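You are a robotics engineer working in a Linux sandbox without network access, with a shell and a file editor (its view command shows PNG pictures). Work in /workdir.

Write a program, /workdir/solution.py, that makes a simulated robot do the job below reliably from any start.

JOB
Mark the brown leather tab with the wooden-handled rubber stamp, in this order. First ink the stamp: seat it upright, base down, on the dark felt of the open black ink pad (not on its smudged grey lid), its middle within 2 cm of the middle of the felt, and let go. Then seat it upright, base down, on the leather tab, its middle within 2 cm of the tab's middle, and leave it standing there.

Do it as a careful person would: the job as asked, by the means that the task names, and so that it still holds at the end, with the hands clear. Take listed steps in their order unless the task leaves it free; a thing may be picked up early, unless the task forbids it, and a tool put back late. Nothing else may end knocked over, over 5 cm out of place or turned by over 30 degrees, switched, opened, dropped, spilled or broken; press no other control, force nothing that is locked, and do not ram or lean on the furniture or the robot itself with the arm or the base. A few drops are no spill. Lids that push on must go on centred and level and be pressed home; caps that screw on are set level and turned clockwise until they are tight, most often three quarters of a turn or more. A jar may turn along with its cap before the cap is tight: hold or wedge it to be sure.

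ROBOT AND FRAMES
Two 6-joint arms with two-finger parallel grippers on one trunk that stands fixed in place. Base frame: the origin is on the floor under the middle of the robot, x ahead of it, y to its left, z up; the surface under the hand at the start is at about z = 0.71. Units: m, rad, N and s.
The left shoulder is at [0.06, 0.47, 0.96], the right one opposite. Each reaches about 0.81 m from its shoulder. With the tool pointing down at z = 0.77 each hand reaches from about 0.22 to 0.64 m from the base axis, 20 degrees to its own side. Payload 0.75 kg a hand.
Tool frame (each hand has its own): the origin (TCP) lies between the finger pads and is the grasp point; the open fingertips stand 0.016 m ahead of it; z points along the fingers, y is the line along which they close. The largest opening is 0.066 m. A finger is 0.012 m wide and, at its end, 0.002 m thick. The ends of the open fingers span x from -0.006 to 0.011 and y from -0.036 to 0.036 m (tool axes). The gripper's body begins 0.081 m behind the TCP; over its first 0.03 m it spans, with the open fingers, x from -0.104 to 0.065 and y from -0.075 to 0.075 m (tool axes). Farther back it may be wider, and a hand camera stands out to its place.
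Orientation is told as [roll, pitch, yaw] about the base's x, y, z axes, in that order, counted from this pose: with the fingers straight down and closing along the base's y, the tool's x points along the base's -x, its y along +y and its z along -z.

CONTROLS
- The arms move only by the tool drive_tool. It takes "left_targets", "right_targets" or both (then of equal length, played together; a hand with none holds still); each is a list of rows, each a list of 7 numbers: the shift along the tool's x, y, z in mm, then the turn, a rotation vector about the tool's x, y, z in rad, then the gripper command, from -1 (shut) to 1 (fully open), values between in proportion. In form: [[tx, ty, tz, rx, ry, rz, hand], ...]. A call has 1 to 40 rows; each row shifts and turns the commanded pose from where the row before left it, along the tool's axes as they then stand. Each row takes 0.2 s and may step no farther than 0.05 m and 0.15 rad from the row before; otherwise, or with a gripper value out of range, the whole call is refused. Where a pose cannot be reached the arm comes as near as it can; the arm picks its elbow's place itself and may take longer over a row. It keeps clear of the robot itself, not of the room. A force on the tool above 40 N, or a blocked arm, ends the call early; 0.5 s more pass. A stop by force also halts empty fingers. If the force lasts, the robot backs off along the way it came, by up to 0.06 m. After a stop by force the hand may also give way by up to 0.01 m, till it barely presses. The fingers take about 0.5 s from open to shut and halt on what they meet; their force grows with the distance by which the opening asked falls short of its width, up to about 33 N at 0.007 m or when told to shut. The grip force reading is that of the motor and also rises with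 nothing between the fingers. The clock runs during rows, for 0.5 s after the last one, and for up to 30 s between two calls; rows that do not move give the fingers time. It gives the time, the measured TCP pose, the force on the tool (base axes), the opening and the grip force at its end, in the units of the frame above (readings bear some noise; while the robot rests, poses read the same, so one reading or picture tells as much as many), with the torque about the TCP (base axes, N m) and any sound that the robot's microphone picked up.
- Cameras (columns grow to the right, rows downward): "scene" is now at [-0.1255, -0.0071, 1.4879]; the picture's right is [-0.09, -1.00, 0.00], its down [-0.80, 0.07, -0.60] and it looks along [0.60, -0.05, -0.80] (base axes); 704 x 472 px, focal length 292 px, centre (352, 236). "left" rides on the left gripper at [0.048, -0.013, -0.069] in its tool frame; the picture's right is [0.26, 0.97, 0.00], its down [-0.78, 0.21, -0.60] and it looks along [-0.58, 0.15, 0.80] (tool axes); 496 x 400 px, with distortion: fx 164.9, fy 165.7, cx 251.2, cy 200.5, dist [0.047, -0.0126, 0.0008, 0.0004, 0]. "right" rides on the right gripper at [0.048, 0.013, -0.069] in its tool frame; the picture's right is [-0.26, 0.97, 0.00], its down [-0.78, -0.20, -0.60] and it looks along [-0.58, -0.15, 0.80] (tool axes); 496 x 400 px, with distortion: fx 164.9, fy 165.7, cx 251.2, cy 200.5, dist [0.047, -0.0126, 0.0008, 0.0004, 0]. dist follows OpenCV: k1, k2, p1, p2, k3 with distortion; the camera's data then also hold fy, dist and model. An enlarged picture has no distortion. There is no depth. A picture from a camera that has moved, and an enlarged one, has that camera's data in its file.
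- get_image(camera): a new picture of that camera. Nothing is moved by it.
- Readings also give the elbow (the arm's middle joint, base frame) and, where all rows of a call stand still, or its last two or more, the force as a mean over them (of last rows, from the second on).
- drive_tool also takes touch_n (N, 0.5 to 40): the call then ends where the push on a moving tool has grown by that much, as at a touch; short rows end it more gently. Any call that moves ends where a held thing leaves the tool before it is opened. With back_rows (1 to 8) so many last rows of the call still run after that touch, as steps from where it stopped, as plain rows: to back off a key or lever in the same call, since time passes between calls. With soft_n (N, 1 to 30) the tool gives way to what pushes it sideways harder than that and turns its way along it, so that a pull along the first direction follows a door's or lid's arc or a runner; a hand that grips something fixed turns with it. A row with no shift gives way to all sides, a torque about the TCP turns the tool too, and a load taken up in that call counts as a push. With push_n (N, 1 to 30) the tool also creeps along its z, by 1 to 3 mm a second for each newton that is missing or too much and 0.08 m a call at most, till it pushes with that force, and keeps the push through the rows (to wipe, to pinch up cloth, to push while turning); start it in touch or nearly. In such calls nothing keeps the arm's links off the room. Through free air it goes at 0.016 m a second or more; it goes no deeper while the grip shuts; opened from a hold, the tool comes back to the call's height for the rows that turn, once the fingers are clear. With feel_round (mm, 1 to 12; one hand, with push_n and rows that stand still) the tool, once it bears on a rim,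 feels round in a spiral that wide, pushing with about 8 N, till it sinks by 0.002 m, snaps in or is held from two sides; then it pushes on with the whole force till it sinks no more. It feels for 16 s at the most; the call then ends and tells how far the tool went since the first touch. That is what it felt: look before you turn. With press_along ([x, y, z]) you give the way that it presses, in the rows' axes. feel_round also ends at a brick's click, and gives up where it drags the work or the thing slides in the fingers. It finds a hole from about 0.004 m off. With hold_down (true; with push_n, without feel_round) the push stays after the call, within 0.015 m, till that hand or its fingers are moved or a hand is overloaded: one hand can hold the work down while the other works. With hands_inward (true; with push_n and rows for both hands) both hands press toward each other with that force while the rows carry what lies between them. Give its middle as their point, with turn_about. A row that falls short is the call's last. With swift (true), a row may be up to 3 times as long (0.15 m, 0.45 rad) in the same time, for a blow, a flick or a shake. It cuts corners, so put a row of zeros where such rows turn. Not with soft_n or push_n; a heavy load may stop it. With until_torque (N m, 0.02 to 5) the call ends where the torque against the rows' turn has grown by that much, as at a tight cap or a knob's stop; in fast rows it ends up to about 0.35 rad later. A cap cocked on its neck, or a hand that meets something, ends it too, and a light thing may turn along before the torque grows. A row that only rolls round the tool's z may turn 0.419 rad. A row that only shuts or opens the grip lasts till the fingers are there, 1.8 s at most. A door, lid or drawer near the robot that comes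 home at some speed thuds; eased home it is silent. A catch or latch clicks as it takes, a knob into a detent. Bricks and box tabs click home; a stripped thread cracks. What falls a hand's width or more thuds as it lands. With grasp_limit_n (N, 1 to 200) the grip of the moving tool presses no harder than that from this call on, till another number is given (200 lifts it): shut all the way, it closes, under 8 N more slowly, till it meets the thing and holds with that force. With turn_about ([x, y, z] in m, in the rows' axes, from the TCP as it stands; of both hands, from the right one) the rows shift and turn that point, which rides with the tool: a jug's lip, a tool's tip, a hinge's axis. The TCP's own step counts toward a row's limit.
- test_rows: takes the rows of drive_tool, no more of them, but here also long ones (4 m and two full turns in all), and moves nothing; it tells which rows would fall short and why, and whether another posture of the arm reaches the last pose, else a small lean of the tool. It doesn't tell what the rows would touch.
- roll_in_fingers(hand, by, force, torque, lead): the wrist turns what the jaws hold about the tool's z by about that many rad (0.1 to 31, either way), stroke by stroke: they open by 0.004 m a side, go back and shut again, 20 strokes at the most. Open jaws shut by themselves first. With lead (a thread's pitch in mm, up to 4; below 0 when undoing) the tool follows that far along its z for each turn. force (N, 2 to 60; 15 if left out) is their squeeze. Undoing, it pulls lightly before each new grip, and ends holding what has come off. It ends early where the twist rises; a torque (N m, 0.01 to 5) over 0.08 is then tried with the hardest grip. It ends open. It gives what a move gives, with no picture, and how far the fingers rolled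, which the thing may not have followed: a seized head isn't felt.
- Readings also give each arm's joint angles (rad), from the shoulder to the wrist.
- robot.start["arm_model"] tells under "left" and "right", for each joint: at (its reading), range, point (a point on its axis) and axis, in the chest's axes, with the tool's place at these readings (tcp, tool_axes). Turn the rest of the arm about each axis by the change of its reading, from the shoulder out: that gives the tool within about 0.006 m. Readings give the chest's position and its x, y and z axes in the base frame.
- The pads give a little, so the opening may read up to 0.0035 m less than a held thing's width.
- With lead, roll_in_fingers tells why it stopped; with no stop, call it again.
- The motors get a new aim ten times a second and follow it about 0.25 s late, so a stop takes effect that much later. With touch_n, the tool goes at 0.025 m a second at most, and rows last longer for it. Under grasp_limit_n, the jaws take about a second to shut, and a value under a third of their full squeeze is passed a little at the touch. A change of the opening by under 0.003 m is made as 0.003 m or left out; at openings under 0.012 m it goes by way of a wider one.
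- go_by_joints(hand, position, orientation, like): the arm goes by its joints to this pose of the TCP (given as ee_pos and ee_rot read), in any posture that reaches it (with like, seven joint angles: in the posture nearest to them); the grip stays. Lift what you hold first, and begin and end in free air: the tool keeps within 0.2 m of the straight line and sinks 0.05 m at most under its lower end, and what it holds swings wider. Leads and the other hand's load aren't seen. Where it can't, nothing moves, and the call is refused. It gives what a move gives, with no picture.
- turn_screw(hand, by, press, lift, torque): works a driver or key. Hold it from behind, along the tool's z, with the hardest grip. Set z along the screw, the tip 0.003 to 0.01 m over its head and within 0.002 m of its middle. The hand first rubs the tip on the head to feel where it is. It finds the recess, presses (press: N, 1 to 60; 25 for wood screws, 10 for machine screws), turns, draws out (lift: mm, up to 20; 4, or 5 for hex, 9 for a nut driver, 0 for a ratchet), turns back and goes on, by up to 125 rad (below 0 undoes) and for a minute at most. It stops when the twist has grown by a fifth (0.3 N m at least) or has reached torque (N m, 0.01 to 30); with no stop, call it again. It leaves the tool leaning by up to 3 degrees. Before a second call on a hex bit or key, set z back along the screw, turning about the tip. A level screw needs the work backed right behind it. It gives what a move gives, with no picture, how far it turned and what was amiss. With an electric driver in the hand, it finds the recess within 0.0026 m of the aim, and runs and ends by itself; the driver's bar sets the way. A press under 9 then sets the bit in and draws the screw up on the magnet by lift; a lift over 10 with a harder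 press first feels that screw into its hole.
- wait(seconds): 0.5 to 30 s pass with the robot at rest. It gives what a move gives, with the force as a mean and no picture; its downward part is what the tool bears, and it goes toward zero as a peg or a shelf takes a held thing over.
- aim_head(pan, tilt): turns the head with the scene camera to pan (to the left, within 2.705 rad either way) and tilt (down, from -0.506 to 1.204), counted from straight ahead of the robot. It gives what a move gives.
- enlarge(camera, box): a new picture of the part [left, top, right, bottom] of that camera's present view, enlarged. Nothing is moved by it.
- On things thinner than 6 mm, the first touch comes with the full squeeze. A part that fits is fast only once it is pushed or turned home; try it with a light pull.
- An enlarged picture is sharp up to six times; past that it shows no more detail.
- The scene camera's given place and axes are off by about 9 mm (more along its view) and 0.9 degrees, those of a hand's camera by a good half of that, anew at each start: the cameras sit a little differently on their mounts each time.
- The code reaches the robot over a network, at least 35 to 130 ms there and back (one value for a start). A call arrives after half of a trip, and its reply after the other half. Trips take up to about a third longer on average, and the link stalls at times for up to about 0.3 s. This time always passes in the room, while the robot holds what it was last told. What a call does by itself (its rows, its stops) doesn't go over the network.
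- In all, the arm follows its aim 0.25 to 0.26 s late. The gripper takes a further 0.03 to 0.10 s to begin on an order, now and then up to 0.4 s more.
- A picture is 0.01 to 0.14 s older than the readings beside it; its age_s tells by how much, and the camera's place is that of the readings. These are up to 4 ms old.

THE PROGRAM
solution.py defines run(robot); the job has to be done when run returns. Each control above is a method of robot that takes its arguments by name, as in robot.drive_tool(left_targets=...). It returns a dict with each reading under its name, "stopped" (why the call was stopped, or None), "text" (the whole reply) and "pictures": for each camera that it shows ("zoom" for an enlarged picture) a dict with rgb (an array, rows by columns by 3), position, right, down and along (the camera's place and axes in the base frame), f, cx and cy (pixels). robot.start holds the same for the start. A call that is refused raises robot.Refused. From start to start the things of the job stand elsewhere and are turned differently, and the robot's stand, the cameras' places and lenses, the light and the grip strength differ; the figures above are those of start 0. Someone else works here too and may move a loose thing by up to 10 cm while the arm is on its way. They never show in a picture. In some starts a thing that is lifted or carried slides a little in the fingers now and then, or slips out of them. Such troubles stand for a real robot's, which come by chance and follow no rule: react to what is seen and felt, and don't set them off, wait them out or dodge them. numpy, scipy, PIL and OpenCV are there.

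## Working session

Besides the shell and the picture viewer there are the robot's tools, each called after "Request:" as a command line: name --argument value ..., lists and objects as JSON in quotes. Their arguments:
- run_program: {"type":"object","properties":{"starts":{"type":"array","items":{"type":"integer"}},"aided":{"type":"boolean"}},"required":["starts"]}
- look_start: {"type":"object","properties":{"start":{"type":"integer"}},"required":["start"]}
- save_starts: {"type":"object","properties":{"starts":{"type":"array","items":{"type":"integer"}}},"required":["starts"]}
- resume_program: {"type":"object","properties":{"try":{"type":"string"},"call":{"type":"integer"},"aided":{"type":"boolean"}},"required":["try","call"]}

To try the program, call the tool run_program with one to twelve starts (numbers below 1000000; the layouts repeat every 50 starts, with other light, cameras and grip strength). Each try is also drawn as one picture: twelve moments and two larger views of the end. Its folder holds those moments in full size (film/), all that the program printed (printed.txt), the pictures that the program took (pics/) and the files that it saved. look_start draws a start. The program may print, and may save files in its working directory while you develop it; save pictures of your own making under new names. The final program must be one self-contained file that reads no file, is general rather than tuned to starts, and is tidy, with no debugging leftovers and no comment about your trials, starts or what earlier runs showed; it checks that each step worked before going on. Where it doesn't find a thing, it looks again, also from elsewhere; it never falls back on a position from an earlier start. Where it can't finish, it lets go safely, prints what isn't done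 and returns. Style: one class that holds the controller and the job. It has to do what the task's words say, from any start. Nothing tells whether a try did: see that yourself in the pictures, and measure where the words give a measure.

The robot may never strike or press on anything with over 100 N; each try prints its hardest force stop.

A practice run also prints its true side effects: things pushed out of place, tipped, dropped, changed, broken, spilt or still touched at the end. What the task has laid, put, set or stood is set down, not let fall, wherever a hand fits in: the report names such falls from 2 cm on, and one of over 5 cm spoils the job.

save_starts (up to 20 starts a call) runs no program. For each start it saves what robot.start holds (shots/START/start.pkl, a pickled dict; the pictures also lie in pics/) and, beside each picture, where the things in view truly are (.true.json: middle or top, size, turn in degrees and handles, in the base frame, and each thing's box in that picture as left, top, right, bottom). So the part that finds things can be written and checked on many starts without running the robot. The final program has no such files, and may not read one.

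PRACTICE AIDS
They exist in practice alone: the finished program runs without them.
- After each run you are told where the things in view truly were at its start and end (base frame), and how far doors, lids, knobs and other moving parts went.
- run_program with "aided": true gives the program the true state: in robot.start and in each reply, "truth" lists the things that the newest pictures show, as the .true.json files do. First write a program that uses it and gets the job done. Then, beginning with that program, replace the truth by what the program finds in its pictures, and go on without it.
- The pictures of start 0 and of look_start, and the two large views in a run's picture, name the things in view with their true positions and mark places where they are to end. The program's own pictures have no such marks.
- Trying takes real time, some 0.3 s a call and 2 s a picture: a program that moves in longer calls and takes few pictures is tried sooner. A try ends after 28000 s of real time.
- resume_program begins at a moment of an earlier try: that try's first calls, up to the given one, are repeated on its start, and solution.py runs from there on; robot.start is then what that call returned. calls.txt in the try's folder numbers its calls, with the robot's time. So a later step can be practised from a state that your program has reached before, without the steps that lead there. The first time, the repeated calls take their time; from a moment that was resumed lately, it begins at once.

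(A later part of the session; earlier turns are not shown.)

```bash
cd /workdir && wc dev/job.py dev/hook.py && cat dev/job.py
```

```text
  897  5362 44322 dev/job.py
   72   303  4889 dev/hook.py
  969  5665 49211 total
"""Ink the rubber stamp on its pad, then leave it standing on the leather tab.

Things are found by matching the outlines of small 3-D models in the pictures: the scene camera
gives their rough places, a hand's camera guides the last centimetres. A pose is a pair
(rotation matrix, position), and a pixel is a complex number, column + 1j * row.
"""
from contextlib import suppress
from itertools import product
from types import SimpleNamespace

import cv2
import numpy as np
from scipy.spatial.transform import Rotation

UP = np.array([0.0, 0.0, 1.0])
DOWN = np.diag([-1.0, 1.0, -1.0])
TABLE = 0.71
KNOB = 0.062 * UP  # the middle of the stamp's knob over its base; the stamp's pose is that of the knob
SIDES = {'left': 1, 'right': -1}


# Geometry

def turn(vector):
    return Rotation.from_rotvec(vector).as_matrix()


def turn_between(start, end):
    return Rotation.from_matrix(end @ start.T).as_rotvec()


def placed(points, pose):
    return points @ pose[0].T + pose[1]


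def compose(outer, inner):
    return outer[0] @ inner[0], placed(inner[1], outer)


def inverse(pose):
    return pose[0].T, -pose[1] @ pose[0]


def shifted(pose, shift):
    return pose[0], pose[1] + shift


def between(start, end, share):
    return (turn(share * turn_between(start[0], end[0])) @ start[0],
            start[1] + share * (end[1] - start[1]))


def apart(a, b):
    """Level distance between two poses."""
    return np.linalg.norm((a[1] - b[1])[:2])


def lean(pose):
    return np.arccos(np.clip(pose[0][2, 2], -1, 1))


def lies(stamp):
    return lean(stamp) > 0.7


def hanging(stamp, hinge):
    """The pose that a lying stamp swings to when its knob is lifted on a level hinge.

    Friction in the hinge stops it a little short of upright.
    """
    axis = stamp[0][:, 2]
    angle = np.arctan2(np.cross(axis, UP) @ hinge, axis @ UP)
    return turn(hinge * (angle - 0.25 * np.sign(angle))) @ stamp[0], stamp[1]


def grid(xs, ys, z=0.0):
    return np.array([[x, y, z] for x in xs for y in ys])


# Models: convex parts, nearest the top first, given in mm from the middle of the underside

def slab(length, width, corner, layers, y=0):
    """A box with round corners; layers are (height, inset)."""
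    return np.array([[sx * (length / 2 - corner + (corner - inset) * np.cos(a)),
                      sy * (width / 2 - corner + (corner - inset) * np.sin(a)) + y, z]
                     for z, inset in layers for sx in (1, -1) for sy in (1, -1)
                     for a in np.linspace(0, np.pi / 2, 5)]) / 1000


def lathe(profile):
    """A turned part; the profile is (radius, height)."""
    return np.array([[r * np.cos(a), r * np.sin(a), z] for r, z in profile
                     for a in np.arange(24) * np.pi / 12]) / 1000


def patch(length, width, z, y=0):
    return grid(np.linspace(-length, length, 6) / 2000,
                (np.linspace(-width, width, 4) / 2 + y) / 1000, z / 1000)


def rests(step, span, pitch=(0, 0, 0), height=0):
    """Poses in which a thing can rest on a level top, turned in steps of degrees."""
    return [(turn(UP * yaw) @ turn(np.radians(pitch)), UP * height / 1000)
            for yaw in np.radians(np.arange(0, span, step))]


# tint: red over green, green over blue and brightness, as logarithms less the table's; roughness.
# shading: how much an edge of brightness counts beside one of colour.
# seams: whether a part's outline shows against the parts after it.
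# found: the least score of a fit that is taken for the thing.
STAMP = SimpleNamespace(
    name='stamp', step=0.003, yaw_step=12, shading=1.0, seams=True, found=0.42,
    tint=(-0.11, -0.39, 0.1, 2), tint_range=(0.09, 0.18, 0.5, 3),
    parts=[part - KNOB for part in (
        lathe([(16 * np.cos(a), 62 + 16 * np.sin(a)) for a in np.radians(range(0, 90, 17))]
              + [(15.4, 57), (11.5, 49), (6.8, 39)]),
        lathe([(8.7, 18.5), (8.4, 21.5), (6.6, 33), (6.6, 42)]),
        slab(62, 31.5, 3.5, [(4, 3.5), (5, 1), (7.5, 0), (15, 0), (17.5, 1), (18.5, 3.5)]))],
    skin=np.vstack([patch(48, 18, 14)[::2], patch(14, 14, 62)[::2]]) - KNOB,
    rests=(rests(12, 180, height=62) + rests(12, 360, (90, 0, 0), 16)
           + rests(12, 360, (0, 109, 0), 16)))
PAD = SimpleNamespace(
    name='ink pad', step=0.005, yaw_step=6, shading=0.1, seams=False, found=0.5, seat=0.014,
    tint=(-0.36, -0.75, -0.3, 2), tint_range=(0.13, 0.25, 0.8, 2),
    parts=[slab(108.5, 69, 3, [(0, 0), (16, 0)]), slab(108.5, 84.5, 3, [(0, 0), (8, 0)], 66)],
    skin=np.vstack([patch(88, 50, 14), patch(88, 50, 2, 72)]), rests=rests(6, 360))
TAB = SimpleNamespace(
    name='leather tab', step=0.003, yaw_step=12, shading=0.5, seams=False, found=0.55, seat=0.003,
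    tint=(-0.06, -0.62, -0.2, 2), tint_range=(0.08, 0.2, 0.3, 2),
    parts=[slab(69.7, 29.7, 8.3, [(2, 0), (3, 0)])], skin=patch(56, 18, 3), rests=rests(12, 180))

# Tool frame: outline of the open +y fingertip, the whole finger, and corners of the gripper's body.
FINGERTIP = np.array([[12.3, 40.9, 0], [9, 33.3, 16], [-1, 33.3, 16], [-9.9, 35.7, -8]]) / 1000
FINGER = np.array([[9, 33, 16], [-1, 33, 16], [21, 60, -42], [-26, 38, -50], [-26, 70, -50]]) / 1000
BODY = np.array([[x, y, z] for x in (-104, 65) for y in (-50, 50) for z in (-81, -110)]
                + [[0, y, z] for y in (-85, 85) for z in (-50, -110)]
                + [[x, y, z] for x, z in ((80, -75), (66, -54)) for y in (-35, 35)]) / 1000
DECK = grid((0.05, 0.17), (-0.6, 0.6), 0.86)

NOTHING = SimpleNamespace(score=0, match=0)


# Pictures

def make_view(picture):
    """A picture's camera, its colours against the table's, and its edges against its grain."""
    rgb = cv2.GaussianBlur(picture['rgb'].astype(np.float32), (0, 0), 1.1) + 8
    red, green, blue = rgb.transpose(2, 0, 1)
    total = red + green + blue
    layers = np.dstack([blue / total, green / total, np.log(total)])
    slope = cv2.Sobel(layers, -1, 1, 0) + 1j * cv2.Sobel(layers, -1, 0, 1)
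    slope /= np.median(np.abs(slope[::3, ::3]), axis=(0, 1)) + 1e-4
    colour = np.log(np.dstack([red / green, green / blue, total]))
    warmth = colour[..., 0] + colour[..., 1]
    colour -= np.median(colour[warmth > np.percentile(warmth, 96) - 0.25], axis=0)
    power = (np.abs(slope) ** 2).sum(2)
    roughness = cv2.medianBlur((10 * np.log1p(power)).astype(np.uint8), 21) / np.float32(10)
    return SimpleNamespace(
        eye=np.array(picture['position'], float), f=picture['f'],
        axes=np.array([picture['right'], picture['down'], picture['along']]),
        centre=complex(picture['cx'] - 0.5, picture['cy'] - 0.5), slope=slope,
        field=(slope ** 2).sum(2) / (power + 16), tint=np.dstack([colour, roughness]),
        clear=np.ones(total.shape, np.float32))


def project(view, points):
    c = (points - view.eye) @ view.axes.T
    return view.centre + view.f * (c[..., 0] + 1j * c[..., 1]) / np.maximum(c[..., 2], 0.005)


def sample(image, pixels):
    if np.iscomplexobj(image):
        pairs = image.view(np.float32).reshape(*image.shape[:2], -1)
        return sample(pairs, pixels).view(np.complex64).reshape(pixels.shape + image.shape[2:])
    maps = [np.atleast_2d(part).astype(np.float32) for part in (pixels.real, pixels.imag)]
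    return cv2.remap(image, *maps, cv2.INTER_LINEAR).reshape(pixels.shape + image.shape[2:])


def hull(pixels):
    corners = np.c_[pixels.real, pixels.imag].astype(np.float32)
    return cv2.convexHull(corners, returnPoints=False).ravel()


def hiding(view, parts, pose=(np.eye(3), np.zeros(3))):
    """The view without what these parts hide."""
    clear = view.clear.copy()
    for part in parts:
        pixels = project(view, placed(part, pose))
        pixels = pixels[hull(pixels)]
        corners = np.c_[pixels.real, pixels.imag].round().astype(np.int32)
        cv2.fillConvexPoly(clear, corners, 0)
        cv2.polylines(clear, [corners], True, 0, 5)
    return SimpleNamespace(**{**vars(view), 'clear': clear})


def likeness(tint, middle, spread):
    """1 where the colour is within the range, falling to 0 outside it."""
    excess = np.maximum(np.abs(tint - np.float32(middle)) / np.float32(spread) - 1, 0)
    return np.exp(-2 * (excess ** 2).sum(-1))


def outline(view, model, pose, count):
    """Points on the model's outline and the outline's outward normals in the picture."""
    rims = []
    for part in model.parts:
        points = placed(part, pose)
        pixels = project(view, points)
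        order = hull(pixels)
        order = np.r_[order, order[0]]
        rims.append((points[order], pixels[order], np.diff(pixels[order])))
    gap = sum(np.abs(sides).sum() for _, _, sides in rims) / count
    found, normals = [], []
    for i, (corners, _, sides) in enumerate(rims):
        run = np.r_[0, np.cumsum(np.abs(sides))]
        marks = np.arange(gap / 2, run[-1], gap)
        k = np.searchsorted(run, marks) - 1
        share = (marks - run[k]) / np.abs(sides[k])
        points = corners[k] + share[:, None] * (corners[k + 1] - corners[k])
        pixels = project(view, points)[:, None]
        keep = np.ones(len(points), bool)
        for _, rim, walls in rims[:i] + ([] if model.seams else rims[i + 1:]):
            keep &= (((pixels - rim[:-1]) * np.conj(walls)).imag / np.abs(walls)).min(1) < -1.5
        found.append(points[keep])
        normals.append((-1j * sides[k] / np.abs(sides[k]))[keep])
    return np.vstack(found), np.concatenate(normals)


def edges(view, pixels, normals, reach, shading):
    """For each outline pixel, the way to the best edge along its normal and that edge's weight."""
    steps = np.arange(-int(2.5 * reach) - 1, int(2.5 * reach) + 1.1, 0.5)
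    probes = pixels[:, None] + normals[:, None] * steps
    slope = sample(view.slope, probes) * np.conj(normals)[:, None, None] * [1, 1, shading]
    across = (slope.real ** 2).sum(2)
    weight = np.maximum(across - (slope.imag ** 2).sum(2), 0) / (across + 16)
    weight *= (across > np.roll(across, 1, 1)) & (across >= np.roll(across, -1, 1))
    weight *= (sample(view.clear, probes) > 0.99) & (sample(view.clear, pixels) > 0.99)[:, None]
    merit = weight * across ** 0.15 * np.exp(-0.5 * (steps / reach) ** 2)
    rows, k = np.arange(len(pixels)), merit[:, 1:-1].argmax(1) + 1
    a, b, c = across[rows, k - 1], across[rows, k], across[rows, k + 1]
    return steps[k] + 0.25 * np.clip((a - c) / (a - 2 * b + c - 1e-9), -1, 1), weight[rows, k]


def align(view, trace, pose, spread, shading=1.0, reaches=(8, 6, 5, 4, 3, 2, 2, 1.5)):
    """Draw an outline, trace(pose), onto the edges; spread tells how well the pose is known.

    Gives the new pose, how well the visible outline matches, and the share that is visible.
    """
    start, firmness = pose, np.array(spread) ** -2.0
    for reach in reaches:
        points, normals = trace(pose)
        offset, weight = edges(view, project(view, points), normals, reach, shading)
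        c = (points - view.eye) @ view.axes.T
        depthwise = -(normals.real * c[:, 0] + normals.imag * c[:, 1]) / c[:, 2]
        pull = np.c_[normals.real, normals.imag, depthwise] * view.f / c[:, 2:] @ view.axes
        gain = np.c_[pull, np.cross(points - pose[1], pull)]
        back = np.r_[start[1] - pose[1], turn_between(pose[0], start[0])]
        change = np.zeros(6)
        for _ in range(4):
            weighted = gain.T * weight / (4 + (4 * (offset - gain @ change) / reach) ** 2)
            change = np.linalg.solve(weighted @ gain + np.diag(firmness),
                                     weighted @ offset + back * firmness)
        pose = turn(change[3:]) @ pose[0], pose[1] + change[:3]
    points, normals = trace(pose)
    pixels = project(view, points)
    leeway = max(1.2, 0.0006 * view.f / np.linalg.norm(pose[1] - view.eye))
    offset, weight = edges(view, pixels, normals, 1.25 * leeway, shading)
    visible = sample(view.clear, pixels) > 0.99
    facing = (normals * np.exp(1j * np.pi / 8 * np.arange(8))[:, None]).real ** 2
    matches = facing @ (weight * np.exp(-0.5 * (offset / leeway) ** 2)) / (facing @ visible + 0.5)
    depth = np.maximum((points - view.eye) @ view.axes[2], 0.005)
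    return pose, (matches.mean() + matches.min()) / 2, np.average(visible, weights=depth)


def fit(view, model, pose, spread):
    """Refine a pose; the score weighs outline, colour and how much of the thing is in sight."""
    pose, match, visible = align(view, lambda at: outline(view, model, at, 160), pose, spread,
                                 model.shading)
    skin = project(view, placed(model.skin, pose))
    clear = sample(view.clear, skin)
    alike = likeness(sample(view.tint, skin), model.tint, model.tint_range)
    colour = (alike @ clear + 0.5) / (clear.sum() + 1)
    score = match * min(1, colour / 0.7) * min(1, visible / 0.7) ** 0.7
    return SimpleNamespace(pose=pose, score=score, match=match, visible=visible, view=view)


def search(view, model, poses, spots, spread, keep=8):
    """The best fit of the model in one of these poses, with its middle over one of the spots."""
    distance = np.linalg.norm(spots.mean(0) - view.eye)
    blur = 0.6 * model.step * view.f / distance
    field = cv2.GaussianBlur(np.dstack([view.field.real, view.field.imag]) * view.clear[..., None],
                             (0, 0), blur).view(np.complex64)[..., 0]
    alike = likeness(view.tint, model.tint, model.tint_range) * view.clear
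    near = cv2.blur(alike + 1 - view.clear, (int(6 * blur),) * 2)
    cells = np.round((spots[:, :2] - spots[:, :2].mean(0)) / (0.3 * distance)) @ [1, 1000]
    leads = []
    for cell in np.unique(cells):
        group = spots[cells == cell]
        group = group[sample(near, project(view, group + UP * 0.01)) > 0.15]
        if len(group) == 0:
            continue
        middle = group.mean(0)
        shifts = (group - middle)[:, None]
        for turned, lift in poses:
            pose = turned, middle + lift - turned @ model.skin.mean(0) * [1, 1, 0]
            points, normals = outline(view, model, pose, 56)
            pixels = project(view, points + shifts)
            match = (sample(field, pixels) * np.conj(normals ** 2)).real.sum(1)
            match /= np.maximum(sample(view.clear, pixels).sum(1), 0.6 * len(points))
            skin = project(view, placed(model.skin, pose) + shifts)
            match *= sample(alike, skin).sum(1) / np.maximum(sample(view.clear, skin).sum(1), 6)
            k = match.argmax()
            leads.append((match[k], shifted(pose, shifts[k, 0])))
    leads.sort(key=lambda lead: -lead[0])
    fits = [fit(view, model, pose, spread) for _, pose in leads[:keep]]
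    return max(fits, key=lambda found: found.score, default=NOTHING)


def felt_first(found, spread, trust=0.0):
    """The pad looks much the same turned half round: take the way with the felt the darker half."""
    view = found.view
    other = fit(view, PAD, compose(found.pose, (turn(UP * np.pi), np.array([0, 0.0735, 0]))), spread)
    skin = project(view, placed(PAD.skin, found.pose))
< truncated lines 327-615 >
...def look_past_load(self):
        """Measure how the stamp now sits in the fingers; give the view of what lies beyond it."""
        view, tool = self.look(self.load.hand), self.tool(self.load.hand)
        turned, knob = compose(tool, self.load.pose)
        opening = self.reading[self.load.hand + '_opening']
        slides = (0,) if abs(opening - self.load.opening) < 0.0007 else (0, 0.006, 0.012, 0.018)
        as_it_was = fit(view, STAMP, (turned, knob), (0.0007,) * 3 + (0.01,) * 3)
        best = max((fit(view, STAMP, (turn(tool[0][:, 1] * swing) @ turned, knob - UP * slide),
                        (0.003,) * 3 + (0.08,) * 3)
                    for slide, swing in product(slides, (0, -0.2, 0.2))), key=lambda f: f.match)
        if best.match > max(as_it_was.match + 0.06, 0.4):
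            self.load.pose, self.load.opening = compose(inverse(tool), best.pose), opening
        return hiding(view, STAMP.parts, compose(tool, self.load.pose))

    def reconcile(self, error):
        """Shift what the scene camera saw by its error against a hand's camera."""
        for view in self.overview:
            view.eye = view.eye + error
        for name in set(self.where) - {STAMP.name}:
            self.where[name] = shifted(self.where[name], error)

    def clutter(self, points):
        """The share of these table points at which the survey showed something strange."""
        shares = []
        for view in self.overview:
            pixels = project(view, points * [1, 1, 0] + UP * TABLE)
            wood = likeness(sample(view.tint, pixels), (-0.04, -0.1, 0, 2), (0.13, 0.3, 0.6, 2.5))
            shares.append(np.mean((1 - wood) * sample(view.clear, pixels)))
        return max(shares)

    # Planning

    def seats(self, target):
        """The two poses in which the stamp stands squarely on the middle of the target."""
        return [compose(self.where[target.name], (turn(UP * yaw), UP * target.seat + KNOB))
                for yaw in (0, np.pi)]

    def free_seats(self, near):
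        """Poses of the stamp standing on bare table, as near as may be to a given pose."""
        taken = [placed(model.skin, self.where[model.name])
                 for model in (PAD, TAB) if model.name in self.where]

        def cost(spot):
            crowded = any(np.linalg.norm(points - spot, axis=1).min() < 0.07 for points in taken)
            return np.hypot(*(spot - near[1])[:2]) + crowded + self.clutter(spot + patch(110, 110, 0))

        spot = min(grid(np.arange(0.29, 0.5, 0.02), np.arange(-0.4, 0.41, 0.02), TABLE), key=cost)
        return [(turn(UP * yaw), spot + KNOB) for yaw in np.arange(8) * np.pi / 4]

    def hold(self):
        return self.PINCHED if lies(self.where[STAMP.name]) else self.CAGED

    def grip_pose(self, turned, standoff=0.0):
        return turned, self.where[STAMP.name][1] - turned @ (self.hold() + UP * standoff)

    def grips(self, hands, seats, direct):
        """The ways in which these hands can take the stamp to one of the seats, each with a cost."""
        stamp = self.where[STAMP.name]
        for hand, heading, tilt in product(hands, range(-150, 151, 15), range(0, 41, 8)):
            turned = attitude(heading, tilt)
            grip, askew = self.grip_pose(turned), abs(turned[:, 1] @ stamp[0][:, 2])
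            cost = strain(hand, grip)
            if cost == np.inf or askew > 0.5:
                continue
            cost += 0.5 * way_strain(hand, parking(hand), self.grip_pose(turned, 0.08))
            cost += (tilt / 17) ** 2 + lies(stamp) * (askew / 0.15) ** 2
            cost += 6 * self.clutter(placed(grid((-0.015, 0, 0.015), (-0.05, -0.04, 0.04, 0.05)), grip))
            cost += 1.5 * sum(hand == old.hand and abs(heading - old.heading) <= 15
                              for old in self.failed)
            if self.plan and hand == self.plan.hand:
                cost -= 4 + 2 * np.allclose(turned, self.plan.turned)
            held = compose(inverse(hanging(stamp, turned[:, 1]) if lies(stamp) else stamp), grip)
            for seat in seats:
                place = compose(seat, held)
                way = way_strain(hand, shifted(grip, UP * self.CARRY), shifted(place, UP * self.CARRY))
                yield SimpleNamespace(cost=cost + way + 0.5 * strain(hand, place), hand=hand,
                                      heading=heading, turned=turned, seat=seat, direct=direct)

    def make_plan(self, target, hands):
        """Choose a grip that serves for the target, or one for a free spot to take the stamp anew."""
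        stamp = self.where[STAMP.name]
        if lies(stamp):
            ways = list(self.grips(hands, self.free_seats(stamp), False))
        else:
            ways = list(self.grips(hands, self.seats(target), True))
            if apart(stamp, self.MIDDLE) > 0.1:
                ways += self.grips(hands, self.free_seats(self.MIDDLE), False)
        # An inked stamp is put on the table only where nothing else will do.
        detour = 11 if target is PAD else 100
        best = min(ways, key=lambda way: way.cost + detour * (not way.direct), default=None)
        if best is None or best.cost == np.inf:
            raise RuntimeError(f'no hand can take the stamp to the {target.name}')
        self.plan = best
        return best

    # The job

    def hover(self, target):
        """Bring a hand over the stamp, and plan anew by what that hand's camera shows."""
        plan = self.make_plan(target, SIDES)
        for first in (True, False, False, False):
            before = self.where[STAMP.name]
            self.move(plan.hand, self.grip_pose(plan.turned, 0.08), 0.008, 0.04)
            if not self.track(self.look(plan.hand), STAMP):
                raise RuntimeError('the stamp is no longer where it was seen')
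            error = (self.where[STAMP.name][1] - before[1]) * [1, 1, 0]
            if np.linalg.norm(error) < 0.055:
                self.reconcile(error)
            old, plan = plan, self.make_plan(target, SIDES if first else [plan.hand])
            if plan.hand != old.hand:
                self.park(old.hand)
            elif np.allclose(plan.turned, old.turned) and np.linalg.norm(error) < 0.025:
                return plan
        raise RuntimeError('the hand did not settle over the stamp')

    def home_in(self, plan):
        """Set the open fingers round the knob in stages, guided by the hand's camera."""
        hand, standoffs = plan.hand, [0.048, 0.022, 0]
        for _ in range(7):
            before = self.where[STAMP.name]
            self.move(hand, self.grip_pose(plan.turned, standoffs[0]),
                      0.004 if standoffs[0] else 0.002, 0.015)
            seen = self.track(self.look(hand), STAMP)
            jump = apart(before, self.where[STAMP.name])
            if not seen or jump > 0.015 + standoffs[0] / 2:
                raise RuntimeError('the stamp moved as the hand came down')
            miss = np.abs(placed(self.where[STAMP.name][1], inverse(self.tool(hand))) - self.hold())
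            if (miss < [0.003, 0.0025, 0.0035]).all():
                return
            if jump < 0.008 and len(standoffs) > 1:
                standoffs.pop(0)
        if miss.max() > 0.007:
            raise RuntimeError('the fingers could not be set round the knob')

    def lift(self, plan):
        """Grip the knob and lift. A lying stamp is held so lightly that it swings upright."""
        hand, stamp, tool = plan.hand, self.where[STAMP.name], self.tool(plan.hand)
        fallen = lies(stamp)
        self.set_grip(hand, -1.0, 2 if fallen else 200)
        opening = self.reading[hand + '_opening']
        if not 0.02 < opening < 0.035:
            raise RuntimeError('the fingers did not close on the knob')
        turned, knob = compose(inverse(tool), hanging(stamp, tool[0][:, 1]) if fallen else stamp)
        self.load = SimpleNamespace(hand=hand, pose=(turned, knob * [1, 0, 1]), opening=opening,
                                    home=plan.seat if fallen else stamp)
        rise = max(TABLE + self.CARRY + KNOB[2] - stamp[1][2], 0.025)
        self.move(hand, shifted(self.tool(hand), UP * rise), 0.005, 0.006 if fallen else 0.012)
        if fallen:
            self.set_grip(hand, -1.0)

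    def holding_at(self, seat, height):
        """The tool pose that holds the stamp this far over a seat."""
        return compose(shifted(seat, UP * height), inverse(self.load.pose))

    def viewpoint(self, target, goal, view, tried):
        """A new tool pose near the goal from which the fingers and the stamp hide little of the target."""
        hand, tool = self.load.hand, self.tool(self.load.hand)

        def cost(pose):
            seen_as = compose(tool, compose(inverse(pose), self.where[target.name]))
            rim = outline(view, target, seen_as, 40)[0] + grid((-0.01, 0.01), (-0.01, 0.01))[:, None]
            under = placed(patch(90, 60, 0), compose(pose, self.load.pose))
            return (10 * (1 - sample(view.clear, project(view, rim)).mean()) + 15 * apart(pose, goal)
                    + 0.3 * strain(hand, pose) + 6 * self.clutter(under)
                    + 20 * sum(apart(pose, other) < 0.05 for other in tried))

        ring = [turn(UP * a) @ [r, 0, 0] for r in (0.03, 0.06) for a in np.arange(12) * np.pi / 6]
        return min([goal] + [shifted(goal, shift) for shift in ring], key=cost)

    def bring_over(self, target):
        """Carry the stamp over the target, following it if it has been moved; give the seat."""
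        hand, height = self.load.hand, self.CARRY - target.seat
        view, tried = self.look_past_load(), []
        for _ in range(7):
            expected = self.where[target.name]
            spot = self.viewpoint(target, self.holding_at(self.easiest_seat(target), height), view, tried)
            self.move(hand, spot, 0.005)
            view = self.look_past_load()
            if not self.track(view, target):
                tried.append(spot)
                if len(tried) == 3:
                    break
            elif apart(expected, self.where[target.name]) < 0.02:
                self.move(hand, self.holding_at(self.easiest_seat(target), height - 0.008), 0.004, 0.015)
                view, expected = self.look_past_load(), self.where[target.name]
                close = fit(view, target, expected, (0.004, 0.004, 0.003, 0.02, 0.02, 0.05))
                if close.match > 0.55 and close.visible > 0.25:
                    self.where[target.name] = close.pose
                else:
                    self.track(view, target)
                if apart(expected, self.where[target.name]) < 0.012:
                    return self.easiest_seat(target)
        raise RuntimeError(f'the {target.name} is no longer where it was seen')

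    def easiest_seat(self, target):
        hand, seats = self.load.hand, self.seats(target)
        costs = [way_strain(hand, self.tool(hand), self.holding_at(seat, 0.02)) for seat in seats]
        if min(costs) == np.inf:
            raise RuntimeError(f'the {target.name} is out of reach with this grip')
        return seats[np.argmin(costs)]

    def set_down(self, seat):
        """Lower the stamp until it bears on the seat, let go and draw the hand back."""
        hand = self.load.hand
        self.move(hand, self.holding_at(seat, 0.010), 0.003, 0.012)
        self.step(hand, self.holding_at(seat, 0), 0.005)
        for force in (4, 7):
            self.drive(hand, [np.zeros(6)] * 12, push_n=force,
                       press_along=(-UP @ self.aim[hand]).tolist())
            self.look_past_load()
            if compose(self.tool(hand), self.load.pose)[1][2] < seat[1][2] + 0.006:
                break
        self.where[STAMP.name], self.load = compose(self.tool(hand), self.load.pose), None
        for grip in (0.15, 1.0):
            self.set_grip(hand, grip)
        now = self.tool(hand)
        self.move(hand, shifted(now, -0.06 * now[0][:, 2]), 0.008)

    def stand_at(self, seat):
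        """Carry the stamp to a seat that needs no looking for, and set it down."""
        self.look_past_load()
        self.move(self.load.hand, self.holding_at(seat, 0.03), 0.005)
        self.set_down(seat)

    def transfer(self, target):
        """Take the stamp to the target, or a stage nearer; tell whether it was seen to stand there."""
        plan = self.hover(target)
        self.home_in(plan)
        self.lift(plan)
        if not plan.direct:
            self.stand_at(plan.seat)
            return False
        seat = self.bring_over(target)
        self.set_down(seat)
        if not self.track(self.look(plan.hand), STAMP):
            raise RuntimeError('the stamp is not standing where it was put')
        stamp = self.where[STAMP.name]
        return apart(stamp, seat) < self.TOLERANCE and lean(stamp) < 0.25

    def shown_off(self, target):
        """Whether the survey shows the stamp fallen or off the target's middle; it may hide the tab."""
        stamp = self.where.get(STAMP.name)
        if stamp is None or lies(stamp) or target.name not in self.where:
            return stamp is not None and lies(stamp)
        # Depth is the camera's weak measure, so the two are compared along its line of sight.
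        sight = stamp[1] - self.overview[0].eye
        offset = stamp[1] - self.seats(target)[0][1]
        return np.linalg.norm(offset - sight * offset[2] / sight[2]) > self.TOLERANCE + 0.002

    def stand_clear(self):
        """Set down a stamp that is still held and take both hands away, as far as that goes."""
        with suppress(RuntimeError, self.robot.Refused):
            if self.load:
                self.stand_at(self.load.home)
        self.load = None
        for hand in SIDES:
            with suppress(RuntimeError, self.robot.Refused):
                self.park(hand)

    def run(self):
        steps, seated = [PAD, TAB], False
        self.robot.aim_head(pan=0.0, tilt=0.97)
        for _ in range(self.ATTEMPTS):
            try:
                if self.load:
                    self.stand_at(self.load.home)
                self.survey()
                if seated and not self.shown_off(steps[0]):
                    print(f'The stamp stands on the {steps.pop(0).name}.')
                    if not steps:
                        return
                    self.failed = []
                seated, self.plan = False, None
                self.look_round(steps[0])
                if lies(self.where[STAMP.name]):
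                    steps = [PAD, TAB]  # standing it up on the table spends its ink
                seated = self.transfer(steps[0])
            except (RuntimeError, self.robot.Refused) as trouble:
                print(f'Beginning the step anew: {trouble}.')
                if self.plan:
                    self.failed.append(self.plan)
        self.stand_clear()
        print('Not done: seating the stamp on the', ' and on the '.join(step.name for step in steps))


def run(robot):
    StampJob(robot).run()
```

```bash
cd /workdir && cat dev/hook.py dev/exp2.py dev/sum.sh dev/build.sh; ls runs | tail -20
```

```text
# ---- development hook: logs pictures, fits and (when aided) the truth ----
import pickle, time, traceback
_LOG=[]; _T={'truth':[]}; _F=open('trace.txt','w')
def _say(*a): print(*a,file=_F,flush=True)
def _true(name,key):
    t=[t for t in _T['truth'] if t['name']==name and key in t]
    return t[0] if t else None
_KEY={'stamp':('rubber stamp','handles'),'ink pad':('ink pad','top'),'leather tab':('leather tab','centre')}
class _Robot:
    def __init__(s,r): s._r=r; s.Refused=r.Refused; s.start=r.start; s.n=0
    def __getattr__(s,k):
        f=getattr(s._r,k)
        def g(**kw):
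            z=f(**kw); s.n+=1
            for t in z.get('truth') or []:
                old=[u for u in _T['truth'] if (u['name'],'top' in u)==(t['name'],'top' in t)]
                if old and 'centre' in t and t['name'] in('ink pad','leather tab') and np.linalg.norm(np.array(t['centre'])-old[0]['centre'])>.004: _say('TRUE MOVE',t['name'],old[0]['centre'],t['centre'],old[0]['yaw'],t['yaw'])
                _T['truth']=[u for u in _T['truth'] if u not in old]+[t]
            if k=='enlarge':
                c=dict(z['pictures']['zoom']); c['png']=cv2.imencode('.png',c.pop('rgb'))[1]
                _LOG.append(dict(tag=sys._getframe(3).f_code.co_name,cam=kw['camera'],pic=c,truth=_T['truth'],seen=z.get('truth'),call=s.n,fits=[],mount=dict(_J.mount),where=dict(_J.where),load=_J.load and dict(vars(_J.load)),
                    r={a:b for a,b in _J.reading.items() if a not in('pictures','truth','arm_model')}))
            if k=='drive_tool' and (z['stopped'] or 'short' in z['text']): _say('  STOP',s.n,z['stopped'],[l[:260] for l in z['text'].split('\n') if 'short' in l][:1])
            return z
        return g
import sys
def _err(m,pose):
    t=_true(*_KEY[m.name])
    if not t: return ''
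    q=pose[1] if m is STAMP else pose[1]+UP*m.seat
    return 'err %s yaw %.0f lean %.0f/%s'%(((q-np.array(t[_KEY[m.name][1]]).ravel())*1000).round(),(np.degrees(np.arctan2(pose[0][1,0],pose[0][0,0]))-t['yaw']+90)%180-90,np.degrees(lean(pose)),t.get('tilt'))
_mv=make_view
def make_view(p):
    v=_mv(p); v.idx=len(_LOG)-1; return v
_search=search
def search(view,model,poses,spots,spread,**kw):
    t0=time.time(); f=_search(view,model,poses,spots,spread,**kw)
    if f.score>0:
        _LOG[view.idx]['fits'].append((model.name,f.pose,f.score))
        if f.score>.35 or len(spots)<10000: _say('    pic',view.idx,model.name,len(poses),'%.2f v%.1f'%(f.score,f.visible),(f.pose[1]*1000).round(),_err(model,f.pose),'%.1fs'%(time.time()-t0))
    return f
class _Job(StampJob):
    def move(s,hand,goal,*a,**k):
        n=s.robot.n; r=super().move(hand,goal,*a,**k)
        _say('  move',sys._getframe(1).f_code.co_name,hand[0],s.robot.n-n,'calls, off',((s.tool(hand)[1]-goal[1])*1000).round(1),'call',s.robot.n) if s.robot.n>n and sys._getframe(1).f_code.co_name!='park' else 0
        return r
    def make_plan(s,*a):
        t0=time.time(); p=super().make_plan(*a); _say('plan',p.hand,p.heading,round(np.degrees(np.arccos(-p.turned[2,2]))),'%.1f'%p.cost,'direct',p.direct,'%.1fs'%(time.time()-t0),'t',s.reading['t']); return p
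    def drive(s,hand,tw,**k):
        a=s.aim[hand]
        for t in tw: a=turn(t[3:])@a
        super().drive(hand,tw,**k); d=np.linalg.norm(turn_between(a,s.tool(hand)[0]))
        if d>.05: _say('  AIM off %.3f'%d,sys._getframe(1).f_code.co_name,s.robot.n)
    def look_past_load(s):
        v=super().look_past_load(); h=s.load.hand; t=_true('rubber stamp','handles'); P=compose(s.tool(h),s.load.pose)
        f=fit(hiding(SimpleNamespace(**{**vars(v),'clear':np.ones_like(v.clear)}),s.fingers(h),s.tool(h)),STAMP,P,s.HAND_SPREAD); _LOG[-1]['fits'].append(('stamp',P,f.score))
        _say('    pic',len(_LOG)-1,'held %.2f v%.1f'%(f.match,f.visible),(s.load.pose[1]*1000).round(1),'open',s.reading[h+'_opening'],s.reading[h+'_gripper_force'],'foot %.3f'%(P[1][2]-.062),t and t['foot_top_z'][0],_err(STAMP,P),'Fz',s.reading[h+'_wrist_force'][2])
        return v
    def shown_off(s,target):
        r=super().shown_off(target); a,b=_true('rubber stamp','handles'),_true(*_KEY[target.name])
        o='' if not(a and b) else 'TRUE off %s yaw %.0f tilt %s'%(((np.ravel(a['handles'])-np.ravel(b[_KEY[target.name][1]]))[:2]*1000).round(),(a['yaw']-b['yaw']+90)%180-90,a['tilt'])
        _say('RESULT',target.name,not r,o,'seen',[round(apart(s.where['stamp'],s.where[target.name])*1000) if 'stamp' in s.where and target.name in s.where else sorted(s.where)],'t',s.reading['t'],'mount',{h[0]:((m[0]*1000).round(1),round(float(m[1]),2)) for h,m in s.mount.items()}); return r
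def run(robot):
    global _J
    np.set_printoptions(suppress=True,linewidth=200)
    r=_Robot(robot); _T['truth']=robot.start.get('truth') or []
    _J=_Job(r)
    try: _J.run()
    except Exception: _say(traceback.format_exc()); raise
    finally: pickle.dump(_LOG,open('log.pkl','wb'))

# practice only: knock the program's beliefs out of place, and drop the stamp on the way
class _Job2(_Job):
    def __init__(s,r):
        super().__init__(r); s.rng=np.random.default_rng(int(abs(r.start['left_ee_pos'][1])*1e5)); s.todo=set(_TODO)
    def jog(s,m):
        a=s.rng.uniform(0,6.28); d=s.rng.uniform(.05,.1); R,p=s.where[m.name]; y=s.rng.uniform(-.6,.6)
        s.where[m.name]=turn(UP*y)@R,p+[d*np.cos(a),d*np.sin(a),0]; _say('JOG',m.name,round(d,3),round(np.degrees(a)),round(np.degrees(y)))
    def hover(s,t):
        if 'stamp' in s.todo and t is PAD: s.todo.remove('stamp'); s.jog(STAMP)
        if t.name in s.todo: s.todo.remove(t.name); s.jog(t)
        return super().hover(t)
    def bring_over(s,t):
        k='drop '+t.name
        if k in s.todo:
            s.todo.remove(k); h=s.load.hand; s.look_past_load()
            goal=s.holding_at(s.easiest_seat(t),s.CARRY-t.seat); mid=between(s.tool(h),goal,s.rng.uniform(.15,.7))
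            s.move(h,mid); P=compose(s.tool(h),s.load.pose); ax=P[0][:,0]*s.rng.choice([-1,1])
            s.move(h,(turn(ax*.75)@s.tool(h)[0],s.tool(h)[1]-UP*.01),.01)
            _say('DROP at',P[1].round(3)); s.grip[h]=1.; l,s.load=s.load,None; s.drive(h,[np.zeros(6)]*4); s.set_grip(h,-1.); s.load=l
        return super().bring_over(t)
def run(robot):
    global _J
    np.set_printoptions(suppress=True,linewidth=200)
    r=_Robot(robot); _T['truth']=robot.start.get('truth') or []
    _J=_Job2(r)
    try: _J.run()
    except Exception: _say(traceback.format_exc()); raise
    finally: pickle.dump(_LOG,open('log.pkl','wb'))
for d in "$@"; do echo "== $d"; grep -hE "RESULT|TRUE MOVE|STOP|Error|Trace" runs/$d/trace.txt | sed 's/ mount.*//' | cut -c1-170; grep -h "anew" runs/$d/printed.txt; done
cd /workdir; cat dev/job.py dev/hook.py > solution.py; python3 -m py_compile solution.py
010_start13
010_start18
010_start2
010_start3
010_start4
010_start5
010_start9
011_start14
011_start16
011_start20
011_start26
011_start28
011_start29
012_start51
012_start55
012_start73
012_start77
013_start105
013_start66
013_start69
```

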